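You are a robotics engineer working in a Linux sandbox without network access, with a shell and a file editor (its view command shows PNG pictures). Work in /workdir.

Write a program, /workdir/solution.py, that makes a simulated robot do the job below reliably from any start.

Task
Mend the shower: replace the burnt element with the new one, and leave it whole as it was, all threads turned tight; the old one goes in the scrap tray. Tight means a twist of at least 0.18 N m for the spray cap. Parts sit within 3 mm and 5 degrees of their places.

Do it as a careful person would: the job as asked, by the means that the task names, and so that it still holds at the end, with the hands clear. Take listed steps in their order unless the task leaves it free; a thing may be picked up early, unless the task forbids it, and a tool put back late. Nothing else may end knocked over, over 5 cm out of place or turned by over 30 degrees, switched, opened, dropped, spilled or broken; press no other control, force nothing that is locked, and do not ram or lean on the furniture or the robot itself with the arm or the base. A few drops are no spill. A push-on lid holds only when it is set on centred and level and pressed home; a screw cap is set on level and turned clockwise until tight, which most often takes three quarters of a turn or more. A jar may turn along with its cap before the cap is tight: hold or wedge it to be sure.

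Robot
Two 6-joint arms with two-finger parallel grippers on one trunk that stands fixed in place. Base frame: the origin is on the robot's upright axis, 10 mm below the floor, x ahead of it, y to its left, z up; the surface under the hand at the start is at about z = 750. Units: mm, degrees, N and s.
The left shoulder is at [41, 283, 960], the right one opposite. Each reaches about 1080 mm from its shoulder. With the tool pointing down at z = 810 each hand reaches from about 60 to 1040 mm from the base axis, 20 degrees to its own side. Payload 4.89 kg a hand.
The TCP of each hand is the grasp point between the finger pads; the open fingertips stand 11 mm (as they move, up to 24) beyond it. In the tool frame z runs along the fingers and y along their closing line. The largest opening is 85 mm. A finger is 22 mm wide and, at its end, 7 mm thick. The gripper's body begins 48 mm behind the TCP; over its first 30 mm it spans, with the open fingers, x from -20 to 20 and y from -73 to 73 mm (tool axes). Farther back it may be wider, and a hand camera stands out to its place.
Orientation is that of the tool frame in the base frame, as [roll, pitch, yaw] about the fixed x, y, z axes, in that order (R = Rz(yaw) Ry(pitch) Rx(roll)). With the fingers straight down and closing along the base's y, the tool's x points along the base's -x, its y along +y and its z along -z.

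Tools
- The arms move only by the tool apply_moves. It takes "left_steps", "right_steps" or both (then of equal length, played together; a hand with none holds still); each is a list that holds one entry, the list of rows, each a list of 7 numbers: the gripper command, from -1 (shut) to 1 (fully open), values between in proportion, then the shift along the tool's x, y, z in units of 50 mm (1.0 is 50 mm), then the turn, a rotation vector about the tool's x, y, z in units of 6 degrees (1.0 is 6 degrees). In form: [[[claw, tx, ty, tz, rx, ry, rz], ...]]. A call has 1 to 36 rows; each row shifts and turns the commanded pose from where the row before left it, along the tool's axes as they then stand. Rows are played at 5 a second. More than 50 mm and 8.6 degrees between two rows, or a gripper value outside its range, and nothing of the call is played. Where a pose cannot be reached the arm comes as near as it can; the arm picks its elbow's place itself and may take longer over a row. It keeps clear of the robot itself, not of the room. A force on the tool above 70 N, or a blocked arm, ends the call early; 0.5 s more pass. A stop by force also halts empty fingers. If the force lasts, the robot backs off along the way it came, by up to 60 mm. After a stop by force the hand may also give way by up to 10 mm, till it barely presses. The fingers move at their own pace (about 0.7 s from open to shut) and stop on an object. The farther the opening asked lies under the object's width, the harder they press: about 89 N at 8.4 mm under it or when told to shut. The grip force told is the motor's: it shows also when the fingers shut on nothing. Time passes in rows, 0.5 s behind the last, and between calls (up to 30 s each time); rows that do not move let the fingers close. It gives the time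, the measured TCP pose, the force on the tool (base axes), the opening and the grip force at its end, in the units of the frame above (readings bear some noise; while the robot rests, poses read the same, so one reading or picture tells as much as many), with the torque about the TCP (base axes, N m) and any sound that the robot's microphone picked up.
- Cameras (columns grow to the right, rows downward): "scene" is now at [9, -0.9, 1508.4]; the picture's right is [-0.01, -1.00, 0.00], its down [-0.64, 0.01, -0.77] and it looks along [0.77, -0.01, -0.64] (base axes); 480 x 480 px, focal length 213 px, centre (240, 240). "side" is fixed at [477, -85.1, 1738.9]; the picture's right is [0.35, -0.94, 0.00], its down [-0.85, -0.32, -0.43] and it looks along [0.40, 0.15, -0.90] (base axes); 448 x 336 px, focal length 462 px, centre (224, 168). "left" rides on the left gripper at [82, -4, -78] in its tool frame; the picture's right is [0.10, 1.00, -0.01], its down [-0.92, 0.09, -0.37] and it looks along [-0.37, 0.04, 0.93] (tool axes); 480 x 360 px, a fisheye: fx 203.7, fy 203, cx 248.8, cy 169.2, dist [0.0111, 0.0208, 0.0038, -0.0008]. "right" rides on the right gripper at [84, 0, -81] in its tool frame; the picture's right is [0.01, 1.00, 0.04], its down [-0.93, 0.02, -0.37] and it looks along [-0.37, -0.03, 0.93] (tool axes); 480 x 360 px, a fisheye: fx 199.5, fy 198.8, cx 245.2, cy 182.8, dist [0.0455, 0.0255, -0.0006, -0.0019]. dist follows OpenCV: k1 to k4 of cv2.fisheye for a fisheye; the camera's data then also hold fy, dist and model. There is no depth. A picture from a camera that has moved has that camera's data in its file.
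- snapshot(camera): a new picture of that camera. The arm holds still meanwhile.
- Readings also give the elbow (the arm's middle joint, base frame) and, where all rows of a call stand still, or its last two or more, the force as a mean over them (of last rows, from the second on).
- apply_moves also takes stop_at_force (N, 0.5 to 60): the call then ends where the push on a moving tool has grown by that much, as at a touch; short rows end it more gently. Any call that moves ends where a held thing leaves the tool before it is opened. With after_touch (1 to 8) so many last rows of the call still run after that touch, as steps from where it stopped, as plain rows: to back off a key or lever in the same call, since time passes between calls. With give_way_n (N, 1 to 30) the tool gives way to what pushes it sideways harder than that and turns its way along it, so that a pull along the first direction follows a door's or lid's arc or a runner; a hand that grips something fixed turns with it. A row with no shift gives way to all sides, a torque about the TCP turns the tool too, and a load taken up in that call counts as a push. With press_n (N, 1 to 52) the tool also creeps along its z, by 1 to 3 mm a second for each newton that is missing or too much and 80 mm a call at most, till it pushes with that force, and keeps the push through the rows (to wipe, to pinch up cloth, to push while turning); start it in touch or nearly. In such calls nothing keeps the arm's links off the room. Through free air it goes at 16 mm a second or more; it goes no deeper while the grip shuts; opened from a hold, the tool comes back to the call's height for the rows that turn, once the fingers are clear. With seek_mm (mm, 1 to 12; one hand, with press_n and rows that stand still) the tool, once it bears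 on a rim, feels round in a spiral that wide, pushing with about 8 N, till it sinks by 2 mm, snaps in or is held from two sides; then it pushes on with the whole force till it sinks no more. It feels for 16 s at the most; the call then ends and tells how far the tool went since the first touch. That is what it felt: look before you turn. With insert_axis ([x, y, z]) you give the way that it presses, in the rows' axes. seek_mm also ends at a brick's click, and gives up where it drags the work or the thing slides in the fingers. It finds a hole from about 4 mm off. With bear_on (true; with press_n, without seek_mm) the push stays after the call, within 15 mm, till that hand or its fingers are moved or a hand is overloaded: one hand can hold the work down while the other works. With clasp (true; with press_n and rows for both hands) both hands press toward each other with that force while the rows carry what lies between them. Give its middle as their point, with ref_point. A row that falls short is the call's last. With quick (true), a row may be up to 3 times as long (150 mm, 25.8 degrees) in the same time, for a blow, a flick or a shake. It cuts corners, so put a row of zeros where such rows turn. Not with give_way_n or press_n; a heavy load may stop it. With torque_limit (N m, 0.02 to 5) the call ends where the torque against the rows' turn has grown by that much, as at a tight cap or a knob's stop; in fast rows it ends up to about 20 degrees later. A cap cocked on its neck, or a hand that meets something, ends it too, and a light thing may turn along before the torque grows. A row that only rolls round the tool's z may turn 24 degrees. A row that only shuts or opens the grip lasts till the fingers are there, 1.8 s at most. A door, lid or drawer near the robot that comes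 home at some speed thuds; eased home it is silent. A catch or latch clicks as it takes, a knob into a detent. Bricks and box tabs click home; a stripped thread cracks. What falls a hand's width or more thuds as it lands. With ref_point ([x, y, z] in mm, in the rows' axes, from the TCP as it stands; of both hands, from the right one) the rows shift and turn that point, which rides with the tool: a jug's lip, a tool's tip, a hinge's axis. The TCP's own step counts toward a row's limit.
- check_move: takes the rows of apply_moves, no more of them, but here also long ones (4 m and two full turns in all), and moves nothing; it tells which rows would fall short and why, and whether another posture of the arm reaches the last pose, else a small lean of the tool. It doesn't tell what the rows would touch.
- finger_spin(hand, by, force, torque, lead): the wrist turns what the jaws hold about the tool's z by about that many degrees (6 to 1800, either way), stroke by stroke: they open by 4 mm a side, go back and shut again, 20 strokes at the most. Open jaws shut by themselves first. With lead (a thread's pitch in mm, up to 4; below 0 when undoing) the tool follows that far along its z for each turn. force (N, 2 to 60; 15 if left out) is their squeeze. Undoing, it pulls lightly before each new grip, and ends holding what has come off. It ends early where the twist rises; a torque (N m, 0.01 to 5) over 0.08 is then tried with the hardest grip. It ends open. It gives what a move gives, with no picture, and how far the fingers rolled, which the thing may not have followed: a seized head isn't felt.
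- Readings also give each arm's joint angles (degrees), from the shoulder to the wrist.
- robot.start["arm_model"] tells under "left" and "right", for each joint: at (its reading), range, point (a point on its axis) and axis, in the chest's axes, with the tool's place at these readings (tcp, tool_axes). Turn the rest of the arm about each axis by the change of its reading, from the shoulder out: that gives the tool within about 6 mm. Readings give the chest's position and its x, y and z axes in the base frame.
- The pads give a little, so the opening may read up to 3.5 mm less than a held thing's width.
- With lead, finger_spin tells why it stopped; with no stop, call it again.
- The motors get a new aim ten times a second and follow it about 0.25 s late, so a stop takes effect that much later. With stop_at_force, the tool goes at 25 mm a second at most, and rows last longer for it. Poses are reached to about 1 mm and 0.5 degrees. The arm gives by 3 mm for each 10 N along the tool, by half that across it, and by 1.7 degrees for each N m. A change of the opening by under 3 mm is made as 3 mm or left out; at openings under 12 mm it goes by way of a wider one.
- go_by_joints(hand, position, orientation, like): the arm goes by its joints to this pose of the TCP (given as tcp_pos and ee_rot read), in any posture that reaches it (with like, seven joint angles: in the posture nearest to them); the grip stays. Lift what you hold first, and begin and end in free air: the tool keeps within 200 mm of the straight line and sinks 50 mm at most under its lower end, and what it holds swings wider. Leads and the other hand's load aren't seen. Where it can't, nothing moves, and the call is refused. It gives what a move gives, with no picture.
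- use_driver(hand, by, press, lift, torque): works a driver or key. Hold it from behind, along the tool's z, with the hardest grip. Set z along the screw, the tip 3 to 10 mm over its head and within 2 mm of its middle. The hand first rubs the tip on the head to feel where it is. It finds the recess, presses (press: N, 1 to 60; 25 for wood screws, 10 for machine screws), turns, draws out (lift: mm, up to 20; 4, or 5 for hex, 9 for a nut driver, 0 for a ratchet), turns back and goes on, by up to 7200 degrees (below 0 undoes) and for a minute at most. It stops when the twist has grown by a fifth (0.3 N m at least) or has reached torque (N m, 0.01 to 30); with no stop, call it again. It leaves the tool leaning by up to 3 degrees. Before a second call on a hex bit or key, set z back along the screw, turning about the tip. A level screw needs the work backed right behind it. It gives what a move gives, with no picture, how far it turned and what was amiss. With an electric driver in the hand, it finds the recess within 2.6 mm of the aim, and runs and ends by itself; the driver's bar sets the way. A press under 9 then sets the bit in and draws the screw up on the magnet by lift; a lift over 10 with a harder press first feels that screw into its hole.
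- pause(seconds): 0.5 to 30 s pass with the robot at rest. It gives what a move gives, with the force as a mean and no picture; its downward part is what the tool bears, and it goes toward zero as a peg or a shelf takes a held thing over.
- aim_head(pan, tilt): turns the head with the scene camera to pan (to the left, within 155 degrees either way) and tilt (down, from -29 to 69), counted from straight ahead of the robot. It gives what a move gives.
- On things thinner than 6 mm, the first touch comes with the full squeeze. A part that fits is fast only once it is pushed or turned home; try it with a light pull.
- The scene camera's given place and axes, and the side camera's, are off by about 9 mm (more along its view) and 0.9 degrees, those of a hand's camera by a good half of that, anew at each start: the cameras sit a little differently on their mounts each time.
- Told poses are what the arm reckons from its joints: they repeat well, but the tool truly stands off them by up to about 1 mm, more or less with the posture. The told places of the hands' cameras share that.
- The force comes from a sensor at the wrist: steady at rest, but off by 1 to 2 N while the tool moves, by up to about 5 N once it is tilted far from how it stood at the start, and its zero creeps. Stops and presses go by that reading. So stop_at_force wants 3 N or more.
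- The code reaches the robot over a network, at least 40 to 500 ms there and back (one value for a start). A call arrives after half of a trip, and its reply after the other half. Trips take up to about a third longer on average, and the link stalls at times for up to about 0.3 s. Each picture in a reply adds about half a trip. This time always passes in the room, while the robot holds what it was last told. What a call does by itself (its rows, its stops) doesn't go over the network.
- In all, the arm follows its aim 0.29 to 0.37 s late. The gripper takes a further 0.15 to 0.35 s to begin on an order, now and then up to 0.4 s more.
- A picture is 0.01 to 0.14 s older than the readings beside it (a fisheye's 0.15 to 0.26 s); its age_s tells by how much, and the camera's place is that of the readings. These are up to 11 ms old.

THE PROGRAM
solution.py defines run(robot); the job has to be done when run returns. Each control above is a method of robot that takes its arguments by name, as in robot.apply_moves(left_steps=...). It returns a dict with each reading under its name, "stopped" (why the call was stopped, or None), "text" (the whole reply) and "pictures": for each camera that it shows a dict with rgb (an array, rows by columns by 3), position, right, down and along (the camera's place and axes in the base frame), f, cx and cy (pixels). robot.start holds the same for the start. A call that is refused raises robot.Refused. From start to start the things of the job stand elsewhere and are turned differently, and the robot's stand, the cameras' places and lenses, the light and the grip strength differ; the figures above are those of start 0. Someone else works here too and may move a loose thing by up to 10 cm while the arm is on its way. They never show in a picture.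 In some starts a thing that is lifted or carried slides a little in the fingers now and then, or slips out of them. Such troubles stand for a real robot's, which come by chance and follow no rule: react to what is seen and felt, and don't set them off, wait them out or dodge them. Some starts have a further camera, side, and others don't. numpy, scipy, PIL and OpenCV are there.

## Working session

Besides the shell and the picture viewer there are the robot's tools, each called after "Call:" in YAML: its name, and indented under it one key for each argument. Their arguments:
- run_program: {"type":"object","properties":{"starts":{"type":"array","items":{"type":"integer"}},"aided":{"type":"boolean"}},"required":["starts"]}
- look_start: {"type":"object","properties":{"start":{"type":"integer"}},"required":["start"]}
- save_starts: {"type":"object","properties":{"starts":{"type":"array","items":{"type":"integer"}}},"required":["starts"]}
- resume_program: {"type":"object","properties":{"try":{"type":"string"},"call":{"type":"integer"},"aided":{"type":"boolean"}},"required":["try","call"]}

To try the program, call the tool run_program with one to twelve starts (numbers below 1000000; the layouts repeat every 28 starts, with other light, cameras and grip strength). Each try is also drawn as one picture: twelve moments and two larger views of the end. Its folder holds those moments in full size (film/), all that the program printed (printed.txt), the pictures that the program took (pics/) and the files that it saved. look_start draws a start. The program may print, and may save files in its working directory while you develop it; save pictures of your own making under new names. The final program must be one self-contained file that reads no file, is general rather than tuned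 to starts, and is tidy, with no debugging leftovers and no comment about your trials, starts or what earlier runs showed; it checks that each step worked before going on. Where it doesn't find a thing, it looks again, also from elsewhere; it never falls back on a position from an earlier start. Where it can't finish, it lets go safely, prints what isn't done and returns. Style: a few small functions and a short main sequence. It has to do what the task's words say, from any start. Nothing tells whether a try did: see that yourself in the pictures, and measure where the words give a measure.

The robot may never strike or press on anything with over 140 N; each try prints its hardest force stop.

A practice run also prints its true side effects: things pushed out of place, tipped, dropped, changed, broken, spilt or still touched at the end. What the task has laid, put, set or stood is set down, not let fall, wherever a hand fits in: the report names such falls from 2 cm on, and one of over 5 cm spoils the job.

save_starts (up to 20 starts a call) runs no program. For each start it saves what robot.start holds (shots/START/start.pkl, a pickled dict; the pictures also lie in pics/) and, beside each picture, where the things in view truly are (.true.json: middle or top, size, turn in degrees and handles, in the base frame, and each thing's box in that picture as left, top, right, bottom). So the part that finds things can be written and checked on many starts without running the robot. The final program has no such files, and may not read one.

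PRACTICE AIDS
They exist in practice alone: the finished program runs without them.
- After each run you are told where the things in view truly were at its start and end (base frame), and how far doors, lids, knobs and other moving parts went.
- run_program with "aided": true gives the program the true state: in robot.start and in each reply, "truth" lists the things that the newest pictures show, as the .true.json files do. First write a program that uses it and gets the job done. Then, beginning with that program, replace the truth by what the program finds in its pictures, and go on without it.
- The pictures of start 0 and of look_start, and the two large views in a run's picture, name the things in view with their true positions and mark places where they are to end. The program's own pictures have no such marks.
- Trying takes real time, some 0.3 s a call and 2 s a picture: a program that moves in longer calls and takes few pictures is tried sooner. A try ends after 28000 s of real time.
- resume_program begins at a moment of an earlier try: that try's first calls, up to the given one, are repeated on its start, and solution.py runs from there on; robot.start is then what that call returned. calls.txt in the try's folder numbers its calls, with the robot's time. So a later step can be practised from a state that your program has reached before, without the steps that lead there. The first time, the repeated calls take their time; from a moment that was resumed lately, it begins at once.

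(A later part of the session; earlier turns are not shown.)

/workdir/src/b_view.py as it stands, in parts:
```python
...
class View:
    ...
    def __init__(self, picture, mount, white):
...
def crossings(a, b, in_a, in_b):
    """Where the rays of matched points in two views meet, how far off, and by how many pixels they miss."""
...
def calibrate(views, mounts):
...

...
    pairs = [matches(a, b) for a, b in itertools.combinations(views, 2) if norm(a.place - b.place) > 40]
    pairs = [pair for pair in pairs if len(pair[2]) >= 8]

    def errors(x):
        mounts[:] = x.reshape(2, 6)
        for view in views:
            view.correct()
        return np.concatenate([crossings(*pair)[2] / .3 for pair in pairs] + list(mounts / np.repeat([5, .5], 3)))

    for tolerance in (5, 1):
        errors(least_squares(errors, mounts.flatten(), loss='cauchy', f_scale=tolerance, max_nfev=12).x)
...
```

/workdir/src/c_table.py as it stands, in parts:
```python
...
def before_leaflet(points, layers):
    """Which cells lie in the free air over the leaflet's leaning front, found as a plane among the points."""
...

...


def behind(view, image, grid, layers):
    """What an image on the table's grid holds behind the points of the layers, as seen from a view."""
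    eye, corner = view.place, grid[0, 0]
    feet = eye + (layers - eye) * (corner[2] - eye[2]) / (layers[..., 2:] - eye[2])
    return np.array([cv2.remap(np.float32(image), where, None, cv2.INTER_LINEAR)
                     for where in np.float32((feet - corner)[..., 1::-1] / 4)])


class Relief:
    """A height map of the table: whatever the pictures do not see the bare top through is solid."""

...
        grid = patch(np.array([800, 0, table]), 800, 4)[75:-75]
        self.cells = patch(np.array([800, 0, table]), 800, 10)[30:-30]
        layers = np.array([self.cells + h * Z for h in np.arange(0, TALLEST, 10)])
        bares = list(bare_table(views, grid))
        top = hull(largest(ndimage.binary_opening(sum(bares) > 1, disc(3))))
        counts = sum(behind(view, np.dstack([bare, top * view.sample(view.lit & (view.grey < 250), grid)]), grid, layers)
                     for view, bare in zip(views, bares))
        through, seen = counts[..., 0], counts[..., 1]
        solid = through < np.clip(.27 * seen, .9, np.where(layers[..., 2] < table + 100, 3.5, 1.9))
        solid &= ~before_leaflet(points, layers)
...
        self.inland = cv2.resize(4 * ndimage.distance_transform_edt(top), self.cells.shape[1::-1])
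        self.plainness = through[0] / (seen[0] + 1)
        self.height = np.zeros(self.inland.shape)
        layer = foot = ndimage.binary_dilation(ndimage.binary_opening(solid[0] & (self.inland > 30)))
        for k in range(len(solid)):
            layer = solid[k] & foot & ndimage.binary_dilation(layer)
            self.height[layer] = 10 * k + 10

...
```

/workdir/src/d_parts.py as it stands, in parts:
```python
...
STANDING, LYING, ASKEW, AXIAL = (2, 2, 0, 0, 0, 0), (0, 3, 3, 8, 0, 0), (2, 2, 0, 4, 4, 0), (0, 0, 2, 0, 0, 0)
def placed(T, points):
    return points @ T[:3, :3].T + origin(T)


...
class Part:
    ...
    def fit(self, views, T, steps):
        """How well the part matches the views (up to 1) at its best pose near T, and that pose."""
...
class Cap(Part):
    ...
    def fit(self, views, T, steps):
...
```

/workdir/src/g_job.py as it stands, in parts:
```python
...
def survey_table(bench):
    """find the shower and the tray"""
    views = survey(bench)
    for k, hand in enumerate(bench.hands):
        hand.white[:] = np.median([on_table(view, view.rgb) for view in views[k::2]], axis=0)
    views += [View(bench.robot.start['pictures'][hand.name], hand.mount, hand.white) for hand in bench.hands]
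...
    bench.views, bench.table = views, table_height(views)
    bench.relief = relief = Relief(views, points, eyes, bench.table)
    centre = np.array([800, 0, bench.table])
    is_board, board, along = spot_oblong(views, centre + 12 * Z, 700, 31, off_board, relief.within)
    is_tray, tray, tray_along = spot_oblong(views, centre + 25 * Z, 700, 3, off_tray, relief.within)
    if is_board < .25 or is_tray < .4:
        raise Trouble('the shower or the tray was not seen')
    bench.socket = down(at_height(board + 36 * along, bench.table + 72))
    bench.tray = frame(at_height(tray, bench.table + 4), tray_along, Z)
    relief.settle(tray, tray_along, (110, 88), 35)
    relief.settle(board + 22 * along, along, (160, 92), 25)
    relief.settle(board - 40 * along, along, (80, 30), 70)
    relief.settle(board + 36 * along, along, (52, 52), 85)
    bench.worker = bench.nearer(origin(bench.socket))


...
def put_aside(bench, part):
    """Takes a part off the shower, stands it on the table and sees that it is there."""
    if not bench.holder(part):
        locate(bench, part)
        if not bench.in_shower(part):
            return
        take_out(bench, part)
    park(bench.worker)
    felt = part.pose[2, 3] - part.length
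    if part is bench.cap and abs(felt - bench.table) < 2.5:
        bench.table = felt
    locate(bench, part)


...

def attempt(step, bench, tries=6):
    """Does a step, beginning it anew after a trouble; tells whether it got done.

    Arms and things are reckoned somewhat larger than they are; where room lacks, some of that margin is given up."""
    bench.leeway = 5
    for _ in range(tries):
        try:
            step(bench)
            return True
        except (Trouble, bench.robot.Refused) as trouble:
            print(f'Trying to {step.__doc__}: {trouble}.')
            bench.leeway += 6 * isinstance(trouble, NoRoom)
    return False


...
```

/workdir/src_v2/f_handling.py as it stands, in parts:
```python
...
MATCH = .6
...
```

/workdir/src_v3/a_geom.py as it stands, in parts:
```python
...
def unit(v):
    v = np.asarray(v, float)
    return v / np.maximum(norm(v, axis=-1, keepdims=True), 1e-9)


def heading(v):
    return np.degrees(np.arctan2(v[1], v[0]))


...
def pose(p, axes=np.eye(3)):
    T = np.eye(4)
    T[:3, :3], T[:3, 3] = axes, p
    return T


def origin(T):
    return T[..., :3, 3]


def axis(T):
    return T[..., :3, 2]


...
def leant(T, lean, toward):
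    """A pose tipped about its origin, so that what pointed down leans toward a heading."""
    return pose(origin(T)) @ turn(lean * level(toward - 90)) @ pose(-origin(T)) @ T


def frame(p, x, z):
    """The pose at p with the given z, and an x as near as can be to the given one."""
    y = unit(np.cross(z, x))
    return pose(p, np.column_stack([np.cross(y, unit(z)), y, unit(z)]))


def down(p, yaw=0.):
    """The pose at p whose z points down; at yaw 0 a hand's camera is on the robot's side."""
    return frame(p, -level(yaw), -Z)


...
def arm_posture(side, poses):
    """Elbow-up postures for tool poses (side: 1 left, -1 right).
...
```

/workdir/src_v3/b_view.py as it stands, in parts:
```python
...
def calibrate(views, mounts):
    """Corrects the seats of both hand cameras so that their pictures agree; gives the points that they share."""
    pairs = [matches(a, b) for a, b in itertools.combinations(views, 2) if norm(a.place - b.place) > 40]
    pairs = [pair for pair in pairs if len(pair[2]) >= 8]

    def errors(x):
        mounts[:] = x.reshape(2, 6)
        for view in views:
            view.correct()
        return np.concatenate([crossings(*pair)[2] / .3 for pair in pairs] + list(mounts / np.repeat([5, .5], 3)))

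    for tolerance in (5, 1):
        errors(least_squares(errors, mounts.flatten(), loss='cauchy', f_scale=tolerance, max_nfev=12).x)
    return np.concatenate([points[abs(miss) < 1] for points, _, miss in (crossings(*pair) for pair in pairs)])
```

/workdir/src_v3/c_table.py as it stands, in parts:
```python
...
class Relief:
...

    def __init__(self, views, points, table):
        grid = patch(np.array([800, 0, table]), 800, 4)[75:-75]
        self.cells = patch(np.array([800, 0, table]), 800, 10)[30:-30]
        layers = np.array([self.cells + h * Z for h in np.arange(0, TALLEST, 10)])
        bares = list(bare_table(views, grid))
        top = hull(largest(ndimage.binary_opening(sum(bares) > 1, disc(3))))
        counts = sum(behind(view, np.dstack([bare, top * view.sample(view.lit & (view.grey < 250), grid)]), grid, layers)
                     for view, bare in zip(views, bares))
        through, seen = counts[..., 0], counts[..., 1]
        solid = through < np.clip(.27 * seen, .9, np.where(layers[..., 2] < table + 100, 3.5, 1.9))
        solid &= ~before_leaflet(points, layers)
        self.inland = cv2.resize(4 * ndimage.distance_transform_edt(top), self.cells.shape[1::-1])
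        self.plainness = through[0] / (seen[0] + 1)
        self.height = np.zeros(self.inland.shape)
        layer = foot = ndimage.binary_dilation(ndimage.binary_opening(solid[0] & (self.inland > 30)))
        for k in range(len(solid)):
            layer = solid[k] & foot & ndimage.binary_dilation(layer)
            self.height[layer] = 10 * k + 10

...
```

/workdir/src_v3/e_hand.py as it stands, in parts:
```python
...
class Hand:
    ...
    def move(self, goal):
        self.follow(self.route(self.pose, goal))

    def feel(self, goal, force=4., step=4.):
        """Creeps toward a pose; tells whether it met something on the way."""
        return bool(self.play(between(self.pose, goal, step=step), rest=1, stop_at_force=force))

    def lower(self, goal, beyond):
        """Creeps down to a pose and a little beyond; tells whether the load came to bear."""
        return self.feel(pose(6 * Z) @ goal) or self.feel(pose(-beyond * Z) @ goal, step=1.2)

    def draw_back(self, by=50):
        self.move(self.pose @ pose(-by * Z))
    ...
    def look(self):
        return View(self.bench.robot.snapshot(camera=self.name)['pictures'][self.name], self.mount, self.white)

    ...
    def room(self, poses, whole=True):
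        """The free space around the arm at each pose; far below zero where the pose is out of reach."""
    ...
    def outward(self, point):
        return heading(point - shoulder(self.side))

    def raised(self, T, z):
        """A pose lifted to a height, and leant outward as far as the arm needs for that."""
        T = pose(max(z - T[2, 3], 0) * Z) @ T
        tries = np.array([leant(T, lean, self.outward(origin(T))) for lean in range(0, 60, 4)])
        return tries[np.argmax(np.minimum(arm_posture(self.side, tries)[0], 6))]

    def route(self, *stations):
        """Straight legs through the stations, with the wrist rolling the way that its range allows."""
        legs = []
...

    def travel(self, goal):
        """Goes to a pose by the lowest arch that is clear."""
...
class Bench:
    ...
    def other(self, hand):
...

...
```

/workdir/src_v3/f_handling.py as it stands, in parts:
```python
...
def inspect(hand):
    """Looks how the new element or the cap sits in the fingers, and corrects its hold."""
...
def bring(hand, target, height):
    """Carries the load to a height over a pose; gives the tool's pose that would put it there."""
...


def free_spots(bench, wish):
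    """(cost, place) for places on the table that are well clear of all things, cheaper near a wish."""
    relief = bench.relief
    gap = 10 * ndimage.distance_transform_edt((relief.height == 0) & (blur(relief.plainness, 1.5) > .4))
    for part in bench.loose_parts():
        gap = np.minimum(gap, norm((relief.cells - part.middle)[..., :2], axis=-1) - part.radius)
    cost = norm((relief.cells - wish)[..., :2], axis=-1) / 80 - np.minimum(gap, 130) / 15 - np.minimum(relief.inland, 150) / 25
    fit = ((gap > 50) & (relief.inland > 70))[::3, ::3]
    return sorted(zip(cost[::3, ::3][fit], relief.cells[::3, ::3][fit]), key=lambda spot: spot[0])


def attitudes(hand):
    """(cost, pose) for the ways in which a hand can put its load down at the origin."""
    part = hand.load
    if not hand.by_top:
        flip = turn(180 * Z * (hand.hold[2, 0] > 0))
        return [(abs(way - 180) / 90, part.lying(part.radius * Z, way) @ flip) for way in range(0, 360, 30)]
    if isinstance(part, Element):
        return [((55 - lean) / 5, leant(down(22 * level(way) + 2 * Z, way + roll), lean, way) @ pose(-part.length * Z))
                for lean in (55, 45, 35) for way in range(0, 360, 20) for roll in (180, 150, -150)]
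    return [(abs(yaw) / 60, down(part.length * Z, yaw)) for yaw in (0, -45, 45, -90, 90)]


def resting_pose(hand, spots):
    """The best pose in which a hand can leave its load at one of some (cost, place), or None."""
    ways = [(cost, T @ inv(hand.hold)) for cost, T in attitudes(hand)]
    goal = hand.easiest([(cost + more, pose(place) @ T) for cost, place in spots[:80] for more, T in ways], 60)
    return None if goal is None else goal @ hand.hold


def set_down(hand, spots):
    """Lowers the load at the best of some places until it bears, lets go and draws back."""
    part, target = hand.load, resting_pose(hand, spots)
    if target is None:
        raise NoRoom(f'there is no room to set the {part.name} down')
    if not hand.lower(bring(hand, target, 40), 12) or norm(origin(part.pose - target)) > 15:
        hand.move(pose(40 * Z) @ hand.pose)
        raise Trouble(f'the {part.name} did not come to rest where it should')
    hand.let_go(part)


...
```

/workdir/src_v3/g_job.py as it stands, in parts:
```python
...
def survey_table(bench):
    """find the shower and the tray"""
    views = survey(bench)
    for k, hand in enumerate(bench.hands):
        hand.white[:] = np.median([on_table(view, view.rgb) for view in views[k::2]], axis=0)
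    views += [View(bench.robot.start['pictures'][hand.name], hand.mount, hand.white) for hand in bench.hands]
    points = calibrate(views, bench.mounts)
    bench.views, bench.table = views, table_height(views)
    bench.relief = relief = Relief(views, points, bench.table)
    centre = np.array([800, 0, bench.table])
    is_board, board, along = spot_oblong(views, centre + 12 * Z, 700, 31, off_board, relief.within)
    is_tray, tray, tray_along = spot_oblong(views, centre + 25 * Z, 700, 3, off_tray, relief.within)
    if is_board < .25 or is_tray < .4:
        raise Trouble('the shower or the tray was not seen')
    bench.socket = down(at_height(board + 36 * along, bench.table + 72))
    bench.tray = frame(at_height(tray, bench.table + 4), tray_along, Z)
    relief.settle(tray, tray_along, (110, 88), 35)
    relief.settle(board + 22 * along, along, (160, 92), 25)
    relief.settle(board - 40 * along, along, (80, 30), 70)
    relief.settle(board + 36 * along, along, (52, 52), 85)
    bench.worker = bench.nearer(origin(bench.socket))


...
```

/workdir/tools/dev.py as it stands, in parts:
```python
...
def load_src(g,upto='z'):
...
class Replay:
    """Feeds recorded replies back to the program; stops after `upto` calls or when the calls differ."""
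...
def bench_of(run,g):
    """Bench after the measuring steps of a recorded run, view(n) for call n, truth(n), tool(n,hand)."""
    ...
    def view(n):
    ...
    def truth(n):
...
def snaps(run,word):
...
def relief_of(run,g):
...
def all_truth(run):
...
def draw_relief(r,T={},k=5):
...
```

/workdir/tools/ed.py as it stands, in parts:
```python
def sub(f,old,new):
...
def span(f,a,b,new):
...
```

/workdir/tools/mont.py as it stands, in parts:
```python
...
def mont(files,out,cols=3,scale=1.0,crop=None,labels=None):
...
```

View /workdir/v/a.png

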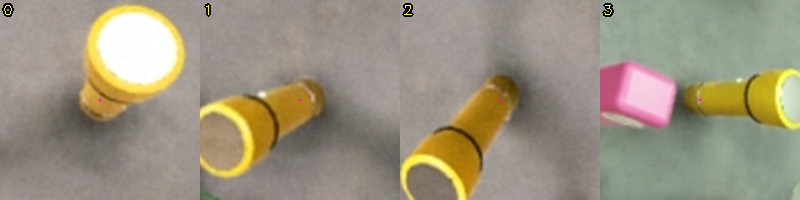

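```bash
cd /workdir && python3 - <<'E'
import sys; sys.path.insert(0,'tools')
from ed import *
sub('src/b_view.py','''    """Corrects the seats of both hand cameras so that their pictures agree; gives the points that they share."""
''','''    """Corrects the seats of both hand cameras so that their pictures agree.

    Gives the points that the pictures share, and for each a place that it was seen from."""
''')
sub('src/b_view.py','''    return np.concatenate([points[abs(miss) < 1] for points, _, miss in (crossings(*pair) for pair in pairs)])
''','''    return np.stack([(point, view.place) for pair in pairs for point, _, miss in zip(*crossings(*pair))
                     if abs(miss) < 1 for view in pair[:2]], axis=1)
''')
sub('src/c_table.py','''def behind(view''','''def on_sight_lines(points, eyes, layers):
    """Which cells lie on the lines along which some points were seen."""
    along = np.linspace(points + 20 * unit(eyes - points), eyes, 150).reshape(-1, 3)
    index = np.roll(along - layers[0, 0, 0], 1, axis=1) / 10 + .5
    return np.histogramdd(index, [np.arange(n + 1) for n in layers.shape[:3]])[0] > 0


def behind(view''')
sub('src/c_table.py','def __init__(self, views, points, table):','def __init__(self, views, points, eyes, table):')
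sub('src/c_table.py','''        solid &= ~before_leaflet(points, layers)
''','''        solid &= ~before_leaflet(points, layers)
        self.dbg = solid.copy(), on_sight_lines(points, eyes, layers)
''')
sub('src/g_job.py','    points = calibrate(views, bench.mounts)','    points, eyes = calibrate(views, bench.mounts)')
sub('src/g_job.py','Relief(views, points, bench.table)','Relief(views, points, eyes, bench.table)')
E
cat > /tmp/a.py <<'E'
import sys,glob; sys.path.insert(0,'tools')
from dev import *
from multiprocessing import Pool
g={}; load_src(g); g['cv2'].setNumThreads(1)
runs=list({r.split('/')[1][4:]:r.split('/')[1] for r in sorted(glob.glob('runs/*/relief.pkl'))}.values())
def f(run):
    b=g['Bench'](Replay(run)); g['survey_table'](b); r=b.relief
    return run,dict(solid=r.dbg[0],lines=r.dbg[1],inland=r.inland,cells=r.cells,truth=all_truth(run))
pickle.dump(dict(Pool(2).map(f,runs)),open('cache/solid.pkl','wb'))
E
OMP_NUM_THREADS=1 timeout 570 python3 /tmp/a.py 2>&1 | tail -3
cat > /tmp/b.py <<'E'
import sys,types; sys.path.insert(0,'tools')
from dev import *
from mont import mont
from scipy import ndimage
D=pickle.load(open('cache/solid.pkl','rb'))
def hm(solid,d):
    h=np.zeros(d['inland'].shape); layer=foot=ndimage.binary_dilation(ndimage.binary_opening(d['solid'][0]&(d['inland']>30)))
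    for k in range(len(solid)): layer=solid[k]&foot&ndimage.binary_dilation(layer); h[layer]=10*k+10
    return ndimage.grey_opening(h,2)
V={'base':lambda d:d['solid'],'lines':lambda d:d['solid']&~d['lines'],'closed':lambda d:d['solid']&~(d['lines']|ndimage.binary_closing(d['lines'],np.ones((3,3,3))))}
I=[]
for k,f in V.items():
    E={}
    for run,d in D.items():
        h=hm(f(d),d); z0=d['cells'][0,0,2]
        for n,x in d['truth'].items():
            if 'centre' in x and (n=='wooden block' or x['foot_top_z'][1]-x['foot_top_z'][0]>80 and n!='leaflet') and x['centre'][0]<1000:
                m=np.linalg.norm((d['cells']-x['centre'])[...,:2],axis=-1)<12; E.setdefault(n,[]).append(h[m].max()-(x['foot_top_z'][1]-z0))
        if run in('021_start32','018_start19') and k!='lines': I.append(draw_relief(types.SimpleNamespace(height=h,inland=d['inland'],cells=d['cells']),d['truth'],4)[60:320,80:560])
    print(k,'; '.join('%s %d/%d/%d'%(n[:9],min(e),np.median(e),max(e)) for n,e in E.items()))
mont(I,'v/a.png',2)
E
python3 /tmp/b.py
```

```text
base cotton pa 34/88/105; wooden bl 40/61/273; hand soap 26/35/36; glued pip 28/30/110; hand torc 42/57/104; dish soap 36/62/95; hair crea 99/118/140; tallow tu 96/98/100; spray bot 19/19/20; citric ac 29/50/71
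lines cotton pa 34/78/105; wooden bl 1/40/83; hand soap 25/26/36; glued pip 10/23/40; hand torc 42/52/104; dish soap 36/45/95; hair crea 99/118/130; tallow tu 96/98/100; spray bot 19/19/20; citric ac 29/30/71
closed cotton pa 25/38/104; wooden bl -26/16/50; hand soap 25/26/36; glued pip 10/23/40; hand torc 42/43/104; dish soap 25/42/95; hair crea 68/108/129; tallow tu 96/98/100; spray bot 19/19/20; citric ac 10/29/51
```

View /workdir/v/a.png

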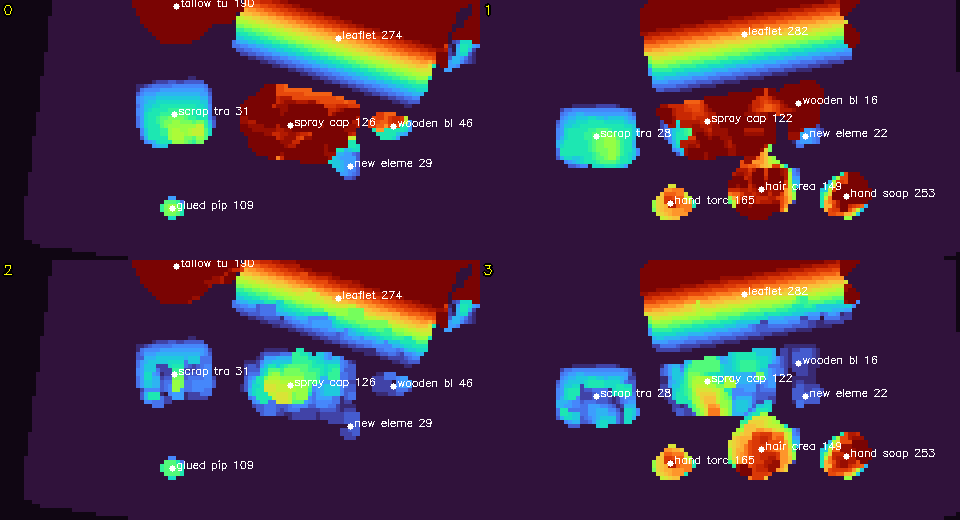

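```bash
cd /workdir && python3 - <<'E'
import sys; sys.path.insert(0,'tools')
from ed import *
sub('src/c_table.py','''        solid &= ~before_leaflet(points, layers)
        self.dbg = solid.copy(), on_sight_lines(points, eyes, layers)
''','''        solid &= ~before_leaflet(points, layers)
        solid[5:] &= ~on_sight_lines(points, eyes, layers[5:])
''')
sub('src/e_hand.py','''        return self.feel(pose(6 * Z) @ goal) or self.feel(pose(-beyond * Z) @ goal, step=1.2)
''','''        self.feel(pose(6 * Z) @ goal)
        return self.feel(pose(-beyond * Z) @ goal, step=1.2)
''')
span('src/f_handling.py','def attitudes(','def resting_pose','''def attitudes(hand):
    """(cost, pose) for the ways in which a hand can put its load down at the origin: upright, or as flat as may be."""
    part, options = hand.load, []
    if hand.by_top and not isinstance(part, Element):
        return [(abs(yaw) / 60, down(part.length * Z, yaw)) for yaw in (0, -45, 45, -90, 90)]
    for lean, way, roll in itertools.product((0, 12, 24, 35, 45, 55), range(0, 360, 20), (0, 180, 150, -150)):
        tool = leant(down(Z, way + roll), lean, way)
        middle = tool @ hand.hold @ part.to_middle
        slope = abs(axis(middle)[2])
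        if slope < (.85 if isinstance(part, Element) else .2) and abs(tool[2, 1]) < .1 + slope:
            height = part.length / 2 * slope + part.radius * np.sqrt(1 - slope ** 2)
            options.append((14 * slope + lean / 40, pose(height * Z, middle[:3, :3]) @ inv(part.to_middle)))
    return options


''')
sub('src/f_handling.py','''    if not hand.lower(bring(hand, target, 40), 12) or norm(origin(part.pose - target)) > 15:
''','''    if not hand.lower(bring(hand, target, 45), 18) or norm(origin(part.pose - target)) > 35:
''')
E
grep -n "def inspect" -A12 src/f_handling.py | head -3; tools/lg.sh 021_start30 160 215 150 | grep -vE 'SNAP|/move|> f' | cut -c1-135 | head -40
```

```text
106:def inspect(hand):
107-    """Looks how the new element or the cap sits in the fingers, and corrects its hold."""
108-    part, bench = hand.load, hand.bench
161 t379 scrap_burnt/look_at_tray/look_at/travel R 13 [733.8 161.1 910.6] [179.5 0.1 0. ] F [0.1 -0.1 0.9] Tz -0.02 w 40.0 g 0.0 
164 t387 measure_socket/look_around/travel R 25 [852.7 -124.3 870.9] [-179.8 0. 0.3] F [-0.2 0. 0.4] Tz 0.0 w 84.8 g 0.0 
167 t392 measure_socket/look_around/travel R 12 [851.4 -124.3 872.4] [-179.7 0. -59.7] F [-0.3 0.6 0.6] Tz -0.01 w 84.8 g 0.1 
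170 t397 measure_socket/look_around/travel R 12 [850.6 -123.7 873.1] [179.9 0. -119.9] F [-0.1 -0.1 0.2] Tz -0.01 w 84.8 g 0.1 
173 t402 fit_element/fetch/locate/look_for/look_at/travel R 8 [820.6 -169.9 869. ] [-179.8 0.3 -150. ] F [-0.2 0.1 0.5] Tz -0.02 w 84.8
176 t409 fit_element/fetch/take_up/pick/travel R 19 [749.3 -220.8 819.3] [168.8 -11.3 105.5] F [-0.3 0.4 0.4] Tz -0.02 w 38.4 g 0.1 
184 t420 fit_element/fetch/take_up/pick/take/feel R 10 {'saf': 5} [758.1 -207.4 769.4] [168.6 -11.6 105.2] F [-0.2 0.1 1.1] Tz 0.01 w 3
186 t423 fit_element/fetch/take_up/pick/take/jaws R 3 [757.4 -208.5 773. ] [168.6 -11.6 105.2] F [0. 0.1 0.3] Tz -0.01 w 29.5 g 0.0 
187 t424 fit_element/fetch/take_up/pick/take/feel R 3 {'saf': 5} [757.3 -207.7 767.1] [168.6 -11.6 105.2] F [0.1 0. 1. ] Tz 0.0 w 29.5 
190 t429 fit_element/fetch/take_up/pick/take/grasp/jaws R 3 [757.1 -208.4 765.9] [168.8 -11.1 105.7] F [-0.4 0.4 1.2] Tz -0.03 w 23.2 g
193 t440 fit_element/fetch/pass_over_table/set_down/bring/travel R 36 [601.3 98. 807.8] [179.8 -11.8 89.8] F [-0.6 0.1 0.5] Tz -0.01 w 
 > inspect [-30.3 0.6 14.9] ax[83.9 0.3 6.1]
198 t448 fit_element/fetch/pass_over_table/set_down/lower/feel R 10 {'saf': 4.0} [599. 98.2 772.8] [-179.9 -6.2 90.2] F [0. 0.1 0.7] Tz
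199 t450 fit_element/fetch/pass_over_table/set_down/lower/feel R 16 {'saf': 4.0} [599.3 98.6 768.5] [-179.9 -5.9 90.2] F [-0.5 0. 1.2] 
200 t452 fit_element/fetch/pass_over_table/set_down/let_go/release/jaws R 3 [599.4 98.6 768.5] [-179.9 -5.9 90.2] F [-0.2 -0.4 0.6] Tz 
203 t461 fit_element/fetch/locate/look_for/rest/travel R 25 [480.4 -398.9 1125.9] [179.9 -0.1 -179.8] F [0.2 0.4 0.5] Tz 0.0 w 40.0 g 0
205 t467 fit_element/fetch/locate/look_for/look_at/travel L 18 [660.8 135. 869.4] [-179.8 0. -150. ] F [0. 0.4 0. ] Tz 0.02 w 85.3 g 0.
208 t475 fit_element/fetch/take_up/pick/travel L 20 [614.3 101.3 818.6] [180. -0.1 86.8] F [0.2 0.5 0.4] Tz 0.01 w 37.9 g 0.0 
```

```bash
cd /workdir
cat > /tmp/a.py <<'E'
import sys,glob; sys.path.insert(0,'tools')
from dev import *
g={}; load_src(g); o=[]
for r in sorted(glob.glob('runs/02*/cal.pkl')+glob.glob('runs/018*/cal.pkl')):
    run=r.split('/')[1]; b,view,truth,tool=bench_of(run,g); A=all_truth(run)
    n=[int(l.split()[0]) for l in open(f'runs/{run}/log.txt') if 'remove_cap/put_aside/park/set_down/let_go/release' in l]
    if not n: continue
    t=truth(snaps(run,'remove_cap look_at')[-1])['spray cap']; true=t['centre'][2]-31.5*b.size
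    h='left' if 'left_steps' in Replay(run).calls[n[0]-1][1] else 'right'
    o.append((b.table-true,tool(n[0],h)[2,3]+16-63*b.size-true))
np.set_printoptions(precision=1,suppress=True,linewidth=220); print(np.array(o).T)
E
python3 /tmp/a.py
```

```text
[[ 0.1 -0.1 -0.7 -0.4  0.4  0.6 -0.7 -0.9  0.4  0.2  1.5  0.1  0.6 -0.3  0.7  1.1 -0.4 -2.   1.5]
 [-1.3  0.5  4.9 -0.2  0.6 -0.4 -1.3 -0.5 -1.   0.5  0.6 -0.9 -0.2  1.1  2.4 -1.2 -1.2 -2.  -0.1]]
```

```bash
cd /workdir && python3 - <<'E'
import sys; sys.path.insert(0,'tools')
from ed import *
span('src/f_handling.py','def inspect(','def free_spots','''def inspect(hand):
    """Looks how the element sits in the fingers, and corrects its hold."""
    part = hand.load
    match, seen = part.fit([hand.look()], part.pose, ASKEW)
    was, now = (placed(inv(hand.pose) @ T, np.outer((0, part.length), Z)) for T in (part.pose, seen))
    if hand.by_top and norm(now - was, axis=1).max() < 4.5:
        now = was + (now - was) * Y  # so held, it is seen well only across the line of sight
    if match > MATCH:
        hand.hold = frame(now[0], hand.hold[:3, 0], now[1] - now[0])


def bring(hand, target, height):
    """Carries the load to a height over a pose; gives the tool's pose that would put it there."""
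    hand.travel(pose(height * Z) @ target @ inv(hand.hold))
    if hand.load is hand.bench.new:
        inspect(hand)
        hand.move(pose(height * Z) @ target @ inv(hand.hold))
    return target @ inv(hand.hold)


''')
sub('src/g_job.py','''    felt = part.pose[2, 3] - part.length
    if part is bench.cap and abs(felt - bench.table) < 2.5:
        bench.table = felt
''','')
E
cat > /tmp/a.py <<'E'
import sys,glob; sys.path.insert(0,'tools')
from dev import *
g={}; load_src(g); globals().update({k:v for k,v in g.items() if k[0]!='_'})
np.set_printoptions(precision=0,suppress=True,linewidth=250)
run='021_start30'; b=relief_of(run,g); _,view,truth,tool=bench_of(run,g)
L=[l for l in open(f'runs/{run}/log.txt') if l[0].isdigit()]
n=[int(l.split()[0]) for l in L if 'fit_element/bring/travel' in l][0]; m=snaps(run,'fit_element/bring/inspect')[-1]
h=b.worker; h.pose=tool(n-1,h.name); goal=tool(m,h.name); b.other(h).pose=tool(m,b.other(h).name)
h.load,h.hold,h.opening=b.new,pose(10*Z),18
for p in b.parts[:3]: p.pose=down(np.array([300,900,800.]))
print(b.yaws,origin(h.pose),origin(goal),heading(-goal[:3,0]),h.room(np.array([h.pose,goal])))
for z in np.arange(b.table+170,b.table+440,60):
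    r=h.route(h.pose,h.raised(h.pose,z),h.raised(goal,z),goal); print(int(z-b.table),h.room(r))
E
python3 /tmp/a.py | sed 's/\. */ /g'
```

```text
(np int64(60), np int64(180)) [540 9 848 ] [ 851 -124 911 ] 70 2 [55 22 ]
170 [ 55 56 39 24 10 -4 -19 -29 -30 -40 -37 -41 -35 -33 -33 -33 -33 -20 -3 12 19 22 22 22 ]
230 [ 55 56 64 71 55 38 22 8 -3 -13 -22 -29 -26 -22 -33 -33 -33 -33 -33 -20 -3 14 32 40 47 41 22 ]
290 [ 55 56 64 71 78 88 73 59 47 39 23 10 9 15 3 -12 -27 -33 -33 -33 -24 -10 7 24 41 58 76 64 48 41 22 ]
350 [  55 56 65 71 78 88 102 118 108 99 92 78 70 67 55 41 28 17 8 4 2 2 5 -204 -205 -204 -201 75 92 83 78 62 47 40 22 ]
410 [  55 56 65 71 78 88 102 119 139 162 156 149 140 130 119 108 97 87 79 72 66 63 61 60 60 -203 -204 -203 87 99 113 117 110 95 86 78 60 45 39 22 ]
```

```bash
cd /workdir && python3 - <<'E'
import sys; sys.path.insert(0,'tools')
from ed import *
sub('src/e_hand.py','''        T = pose(max(z - T[2, 3], 0) * Z) @ T
        tries = np.array([leant(T, lean, self.outward(origin(T))) for lean in range(0, 60, 4)])
        return tries[np.argmax(np.minimum(arm_posture(self.side, tries)[0], 6))]
''','''        lift = max(z - T[2, 3], 0)
        tries = np.array([leant(pose(lift * Z) @ T, lean, self.outward(origin(T))) for lean in range(0, 60, 4)])
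        return tries[np.argmax(np.minimum(arm_posture(self.side, tries)[0], 6 + lift / 10))]
''')
sub('src/g_job.py','''def attempt(step, bench, tries=6):''','''def attempt(step, bench, tries=8):''')
E
python3 /tmp/a.py | sed 's/\. */ /g' | tail -2; tools/build.sh
```

```text
350 [ 55 56 65 71 78 88 102 118 108 100 92 80 72 66 53 40 27 15 7 3 1 1 5 16 31 47 61 77 94 85 78 60 45 39 22 ]
410 [ 55 56 65 71 78 88 102 119 139 162 156 149 140 129 118 107 96 86 77 70 65 62 61 60 60 62 68 77 88 101 114 119 112 97 87 76 59 44 39 22 ]
1585 solution.py
```

Call:
run_program:
  starts: [37,46,52,30,32,28,31,34,36,38,41,42]
  aided: true

```text
start 37: the program ran to its end; ended at 1790 s after 743 calls; force stops 0; side effects: none; picture: runs/022_start37/film.png
truly, at the start (base frame, mm): new element middle [960.0, -334.0, 756.0], turned 118.0 degrees; spray cap middle [901.0, -140.0, 845.0], turned -20.0 degrees; scrap top [930.0, 128.0, 748.0], turned -81.0 degrees; dish soap bottle middle [742.0, -331.0, 841.0], turned -113.0 degrees; hair cream tub middle [703.0, -93.0, 819.0], turned 23.0 degrees
truly, at the end (base frame, mm): heating cup middle [901.0, -139.0, 841.0], turned -100.0 degrees; new element middle [901.0, -140.0, 833.0], turned -100.0 degrees; spray cap middle [901.0, -140.0, 845.0], turned -35.0 degrees; burnt element middle [922.0, 126.0, 760.0], turned -145.0 degrees; scrap top [930.0, 128.0, 748.0], turned -81.0 degrees; dish soap bottle middle [742.0, -331.0, 841.0], turned -113.0 degrees
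Trying to pull the burnt element out and lay it in the scrap tray: the burnt element was not found.
Trying to pull the burnt element out and lay it in the scrap tray: the burnt element was not found.
Trying to pull the burnt element out and lay it in the scrap tray: the burnt element slipped out of the fingers.
Trying to plug the new element in: the new element is no longer where it was.
Trying to plug the new element in: the right arm has no clear way.
The shower is mended.
calls 743 real 1097 s cpu 78 s

start 46: the program ran to its end; ended at 817 s after 369 calls; force stops 0; side effects: none; picture: runs/022_start46/film.png
truly, at the start (base frame, mm): new element middle [757.0, 58.0, 755.0], turned 165.0 degrees; spray cap middle [830.0, 129.0, 843.0], turned 83.0 degrees; scrap top [748.0, 408.0, 747.0], turned -75.0 degrees; hair cream tub middle [531.0, 624.0, 818.0], turned 127.0 degrees; scrap tray middle [748.0, 408.0, 757.0], turned -75.0 degrees; wooden block middle [842.0, -125.0, 752.0], turned -73.0 degrees
truly, at the end (base frame, mm): new element middle [830.0, 130.0, 831.0], turned 105.0 degrees; spray cap middle [830.0, 129.0, 842.0], turned 78.0 degrees; burnt element middle [742.0, 409.0, 759.0], turned -46.0 degrees; scrap top [748.0, 408.0, 747.0], turned -75.0 degrees; hair cream tub middle [531.0, 624.0, 818.0], turned 127.0 degrees
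Trying to plug the new element in: the new element slipped out of the fingers.
Trying to put the heating cup back: the heating cup is not in its seat.
The shower is mended.
calls 369 real 564 s cpu 32 s

start 52: the program ran to its end; ended at 873 s after 386 calls; force stops 0; side effects: none; picture: runs/022_start52/film.png
truly, at the start (base frame, mm): new element middle [790.0, -447.0, 762.0], turned 118.0 degrees; spray cap middle [885.0, -263.0, 858.0], turned -103.0 degrees; scrap top [937.0, 15.0, 752.0], turned -115.0 degrees; hand soap bottle middle [634.0, -345.0, 876.0], turned -86.0 degrees; cotton pad pack middle [721.0, -205.0, 841.0], turned 135.0 degrees; wooden block middle [883.0, -543.0, 759.0], turned -143.0 degrees
truly, at the end (base frame, mm): heating cup middle [884.0, -263.0, 854.0], turned -105.0 degrees; new element middle [885.0, -263.0, 846.0], turned 76.0 degrees; spray cap middle [885.0, -263.0, 858.0], turned 47.0 degrees; burnt element middle [941.0, 18.0, 766.0], turned 70.0 degrees; scrap top [937.0, 15.0, 752.0], turned -115.0 degrees; hand soap bottle middle [634.0, -345.0, 876.0], turned -86.0 degrees; cotton pad pack middle [721.0, -205.0, 841.0], turned 135.0 degrees
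Trying to plug the new element in: the new element slipped out of the fingers.
Trying to plug the new element in: the new element slipped out of the fingers.
The shower is mended.
calls 386 real 617 s cpu 35 s

start 30: the program ran to its end; ended at 749 s after 315 calls; force stops 0; side effects: none; picture: runs/022_start30/film.png
truly, at the start (base frame, mm): new element middle [760.0, -205.0, 749.0], turned -154.0 degrees; spray cap middle [851.0, -123.0, 846.0], turned 25.0 degrees; scrap top [802.0, 158.0, 740.0], turned -88.0 degrees; hand soap bottle middle [624.0, -318.0, 863.0], turned -139.0 degrees; wooden block middle [913.0, -422.0, 746.0], turned -30.0 degrees; glued pipe middle [637.0, -50.0, 790.0], turned 29.0 degrees
truly, at the end (base frame, mm): heating cup middle [852.0, -124.0, 841.0], turned -83.0 degrees; new element middle [851.0, -123.0, 833.0], turned 99.0 degrees; spray cap middle [851.0, -123.0, 845.0], turned -38.0 degrees; burnt element middle [808.0, 157.0, 753.0], turned 69.0 degrees; scrap top [803.0, 158.0, 740.0], turned -88.0 degrees; hand soap bottle middle [624.0, -318.0, 863.0], turned -139.0 degrees
The shower is mended.
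calls 315 real 511 s cpu 31 s

start 32: the program ran to its end; ended at 816 s after 318 calls; force stops 0; side effects: none; picture: runs/022_start32/film.png
truly, at the start (base frame, mm): new element middle [815.0, -209.0, 744.0], turned -85.0 degrees; spray cap middle [851.0, 36.0, 829.0], turned -87.0 degrees; scrap top [813.0, 313.0, 737.0], turned -89.0 degrees; spray bottle middle [646.0, -381.0, 868.0], turned 94.0 degrees; hair cream tub middle [681.0, -99.0, 808.0], turned 177.0 degrees; hand torch middle [646.0, 128.0, 816.0], turned 102.0 degrees
truly, at the end (base frame, mm): new element middle [851.0, 36.0, 818.0], turned -88.0 degrees; spray cap middle [851.0, 36.0, 829.0], turned -34.0 degrees; burnt element middle [816.0, 309.0, 748.0], turned 70.0 degrees; scrap top [813.0, 313.0, 737.0], turned -89.0 degrees; spray bottle middle [646.0, -381.0, 868.0], turned 94.0 degrees; hand torch middle [646.0, 128.0, 816.0], turned 102.0 degrees
Trying to plug the new element in: there is no room to take the new element.
The shower is mended.
calls 318 real 552 s cpu 30 s

start 28: the program ran to its end; ended at 665 s after 306 calls; force stops 0; side effects: none; picture: runs/022_start28/film.png
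truly, at the start (base frame, mm): new element middle [802.0, -131.0, 762.0], turned -12.0 degrees; spray cap middle [856.0, 72.0, 856.0], turned -61.0 degrees; scrap top [847.0, 329.0, 754.0], turned -89.0 degrees; dish soap bottle middle [622.0, 250.0, 847.0], turned -165.0 degrees; citric acid beaker middle [666.0, -12.0, 795.0], turned -134.0 degrees
truly, at the end (base frame, mm): new element middle [856.0, 72.0, 844.0], turned -89.0 degrees; spray cap middle [856.0, 72.0, 856.0], turned 35.0 degrees; burnt element middle [854.0, 332.0, 767.0], turned 69.0 degrees; scrap top [847.0, 330.0, 754.0], turned -89.0 degrees; dish soap bottle middle [622.0, 250.0, 847.0], turned -165.0 degrees
The shower is mended.
calls 306 real 470 s cpu 30 s

start 31: the program ran to its end; ended at 698 s after 299 calls; force stops 0; side effects: none; picture: runs/022_start31/film.png
truly, at the start (base frame, mm): new element middle [782.0, -310.0, 759.0], turned 8.0 degrees; spray cap middle [852.0, 10.0, 851.0], turned -96.0 degrees; scrap top [870.0, 285.0, 751.0], turned -106.0 degrees; wooden block middle [803.0, -177.0, 772.0], turned -127.0 degrees
truly, at the end (base frame, mm): new element middle [852.0, 10.0, 839.0], turned -99.0 degrees; spray cap middle [852.0, 10.0, 851.0], turned -8.0 degrees; burnt element middle [870.0, 285.0, 764.0], turned 49.0 degrees; scrap top [870.0, 285.0, 751.0], turned -106.0 degrees
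The shower is mended.
calls 299 real 504 s cpu 31 s

start 34: the program ran to its end; ended at 1496 s after 580 calls; force stops 0; side effects: none; picture: runs/022_start34/film.png
truly, at the start (base frame, mm): new element middle [739.0, -205.0, 746.0], turned 129.0 degrees; spray cap middle [849.0, -148.0, 834.0], turned 45.0 degrees; scrap top [902.0, 110.0, 738.0], turned -94.0 degrees; hand torch middle [705.0, 213.0, 817.0], turned 161.0 degrees; spray bottle middle [669.0, -429.0, 869.0], turned -138.0 degrees; wooden block middle [814.0, -415.0, 743.0], turned -71.0 degrees
truly, at the end (base frame, mm): heating cup middle [849.0, -148.0, 830.0], turned -105.0 degrees; new element middle [850.0, -148.0, 823.0], turned 73.0 degrees; spray cap middle [849.0, -148.0, 833.0], turned 57.0 degrees; burnt element middle [896.0, 114.0, 750.0], turned 127.0 degrees; scrap top [902.0, 110.0, 738.0], turned -94.0 degrees; spray bottle middle [669.0, -429.0, 869.0], turned -138.0 degrees; hand torch middle [705.0, 213.0, 817.0], turned 161.0 degrees
Trying to pull the burnt element out and lay it in the scrap tray: the burnt element was not found.
Trying to plug the new element in: the new element did not go home.
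Trying to plug the new element in: the new element did not go home.
The shower is mended.
calls 580 real 968 s cpu 58 s

start 36: the program ran to its end; ended at 768 s after 328 calls; force stops 0; side effects: none; picture: runs/022_start36/film.png
truly, at the start (base frame, mm): new element middle [792.0, 132.0, 752.0], turned 1.0 degrees; spray cap middle [871.0, 206.0, 841.0], turned 0.0 degrees; scrap top [793.0, 443.0, 744.0], turned -92.0 degrees; glued pipe middle [635.0, 326.0, 796.0], turned 80.0 degrees; spray bottle middle [793.0, -98.0, 875.0], turned 106.0 degrees
truly, at the end (base frame, mm): new element middle [871.0, 206.0, 829.0], turned -76.0 degrees; spray cap middle [871.0, 206.0, 841.0], turned 95.0 degrees; burnt element middle [796.0, 449.0, 756.0], turned -105.0 degrees; scrap top [793.0, 443.0, 744.0], turned -92.0 degrees; glued pipe middle [635.0, 326.0, 796.0], turned 80.0 degrees
The shower is mended.
calls 328 real 527 s cpu 29 s

start 38: the program ran to its end; ended at 736 s after 342 calls; force stops 0; side effects: none; picture: runs/022_start38/film.png
truly, at the start (base frame, mm): new element middle [692.0, -276.0, 749.0], turned 150.0 degrees; spray cap middle [861.0, -111.0, 839.0], turned 46.0 degrees; scrap top [904.0, 134.0, 741.0], turned -94.0 degrees; cotton pad pack middle [662.0, 163.0, 829.0], turned 153.0 degrees; hand soap bottle middle [696.0, 31.0, 864.0], turned -168.0 degrees; wooden block middle [743.0, -351.0, 747.0], turned -103.0 degrees
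truly, at the end (base frame, mm): heating cup middle [860.0, -110.0, 834.0], turned -100.0 degrees; new element middle [861.0, -111.0, 827.0], turned 82.0 degrees; spray cap middle [861.0, -111.0, 838.0], turned 113.0 degrees; burnt element middle [904.0, 130.0, 753.0], turned 170.0 degrees; scrap top [904.0, 134.0, 741.0], turned -94.0 degrees; cotton pad pack middle [662.0, 163.0, 829.0], turned 153.0 degrees
Trying to plug the new element in: the new element slipped out of the fingers.
Trying to screw the spray cap on: the spray cap is no longer where it was.
The shower is mended.
calls 342 real 501 s cpu 34 s

start 41: the program ran to its end; ended at 676 s after 298 calls; force stops 0; side effects: none; picture: runs/022_start41/film.png
truly, at the start (base frame, mm): new element middle [746.0, -159.0, 763.0], turned -61.0 degrees; spray cap middle [828.0, 17.0, 859.0], turned 132.0 degrees; scrap top [798.0, 311.0, 753.0], turned -92.0 degrees; hand soap bottle middle [686.0, 549.0, 877.0], turned 75.0 degrees; scrap tray middle [798.0, 311.0, 764.0], turned -92.0 degrees
truly, at the end (base frame, mm): new element middle [828.0, 17.0, 845.0], turned -87.0 degrees; spray cap middle [828.0, 17.0, 857.0], turned -79.0 degrees; burnt element middle [807.0, 311.0, 766.0], turned 69.0 degrees; scrap top [798.0, 311.0, 753.0], turned -92.0 degrees; hand soap bottle middle [686.0, 549.0, 877.0], turned 75.0 degrees
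The shower is mended.
calls 298 real 473 s cpu 29 s

start 42: the program ran to its end; ended at 862 s after 376 calls; force stops 0; side effects: none; picture: runs/022_start42/film.png
truly, at the start (base frame, mm): new element middle [883.0, -140.0, 743.0], turned -93.0 degrees; spray cap middle [906.0, 130.0, 828.0], turned -82.0 degrees; scrap top [869.0, 420.0, 735.0], turned -81.0 degrees; cotton pad pack middle [728.0, 238.0, 823.0], turned 153.0 degrees; scrap tray middle [869.0, 420.0, 746.0], turned -81.0 degrees
truly, at the end (base frame, mm): new element middle [906.0, 130.0, 817.0], turned -80.0 degrees; spray cap middle [906.0, 130.0, 828.0], turned 5.0 degrees; burnt element middle [868.0, 420.0, 747.0], turned 69.0 degrees; scrap top [869.0, 420.0, 735.0], turned -81.0 degrees; cotton pad pack middle [728.0, 238.0, 823.0], turned 153.0 degrees
Trying to plug the new element in: the new element slipped out of the fingers.
The shower is mended.
calls 376 real 576 s cpu 36 s
```

```bash
cd /workdir; grep -E '!!|TROUBLE' runs/022*/log.txt | sed -E 's/runs.022_start//; s/.log.txt//; s/ +/ /g; s/\[ /[/g' | cut -c1-190
```

```text
32:TROUBLE fit_element/fetch/take_up there is no room to take the new element
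32: !! SLID new element right [-2.2 -0.3 20.8] 68 -> [0.5 -0.5 24.1] 53 at 170 fit_element/fetch/hand_over/bring/travel
34:TROUBLE scrap_burnt/locate the burnt element was not found
34: !! SLID new element right [-1.9 -0.1 36.9] 1 -> [-1. -0.2 30.6] 1 at 409 fit_element
34: !! SLID new element right [-1. -0.2 30.6] 1 -> [-0.8 -0.1 16.2] 1 at 410 fit_element
34:TROUBLE fit_element the new element did not go home
34: !! SLID new element right [-0.4 0.6 16. ] 13 -> [-2.7 0.1 9.1] 15 at 449 fit_element
34:TROUBLE fit_element the new element did not go home
37:TROUBLE scrap_burnt/locate the burnt element was not found
37:TROUBLE scrap_burnt/locate the burnt element was not found
37: !! SLID burnt element right [-0.6 0.9 37.5] 0 -> [-143.7 51.9 48.9] 75 at 457 scrap_burnt/pass_over_table/set_down/bring/travel
37:TROUBLE scrap_burnt/pass_over_table/set_down/bring/travel/read the burnt element slipped out of the fingers
37: !! MOVED new element base [960. -334. 756.] 92 -> [976. -386. 756.] 92 at 514 fit_element/fetch/take_up/pick/travel
37:TROUBLE fit_element/fetch/take_up/pick the new element is no longer where it was
37:TROUBLE fit_element/bring/travel the right arm has no clear way
38: !! SLID new element left [-1.9 -0.3 18. ] 92 -> [84.9 9.1 162. ] 93 at 164 fit_element/fetch/hand_over/bring/travel
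38:TROUBLE fit_element/fetch/hand_over/bring/travel/read the new element slipped out of the fingers
38: !! MOVED spray cap base [570. -440. 767.] 0 -> [574. -495. 767.] 0 at 280 fit_cap/fetch/take_up/pick/travel
38:TROUBLE fit_cap/fetch/take_up/pick the spray cap is no longer where it was
38: !! SLID spray cap right [0.4 -0.7 13.9] 0 -> [1. 0.4 10. ] 0 at 303 fit_cap/bring/travel
42: !! SLID new element left [2.8 0.2 37.1] 55 -> [-86.8 -5.9 134.3] 92 at 184 fit_element/measure_element/show_foot/move
42:TROUBLE fit_element/measure_element/show_foot/move/read the new element slipped out of the fingers
46: !! SLID heating cup left [0.4 0. 15.9] 0 -> [1.2 4.1 42.6] 14 at 99 remove_cup/put_aside/park/set_down/lower/feel
46: !! SLID new element right [1.5 0.2 23. ] 92 -> [-7.4 -15.3 102.3] 92 at 164 fit_element/fetch/hand_over/bring/travel
46:TROUBLE fit_element/fetch/hand_over/bring/travel/read the new element slipped out of the fingers
46: !! SLID heating cup left [-0.2 -0.7 14.5] 0 -> [-1.1 -0.2 8.1] 1 at 265 fit_cup/bring/travel
46:TROUBLE fit_cup/check_seated the heating cup is not in its seat
52: !! SLID new element right [1.5 -0.3 18.2] 120 -> [-146. -27.1 304.1] 90 at 169 fit_element/fetch/pass_over_table/set_down/bring/travel
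52:TROUBLE fit_element/fetch/pass_over_table/set_down/bring/travel/read the new element slipped out of the fingers
52: !! SLID new element right [1.7 -0.7 41.7] 54 -> [-315.3 86.6 176.1] 92 at 218 fit_element/measure_element/show_foot/move
52:TROUBLE fit_element/measure_element/show_foot/move/read the new element slipped out of the fingers
```

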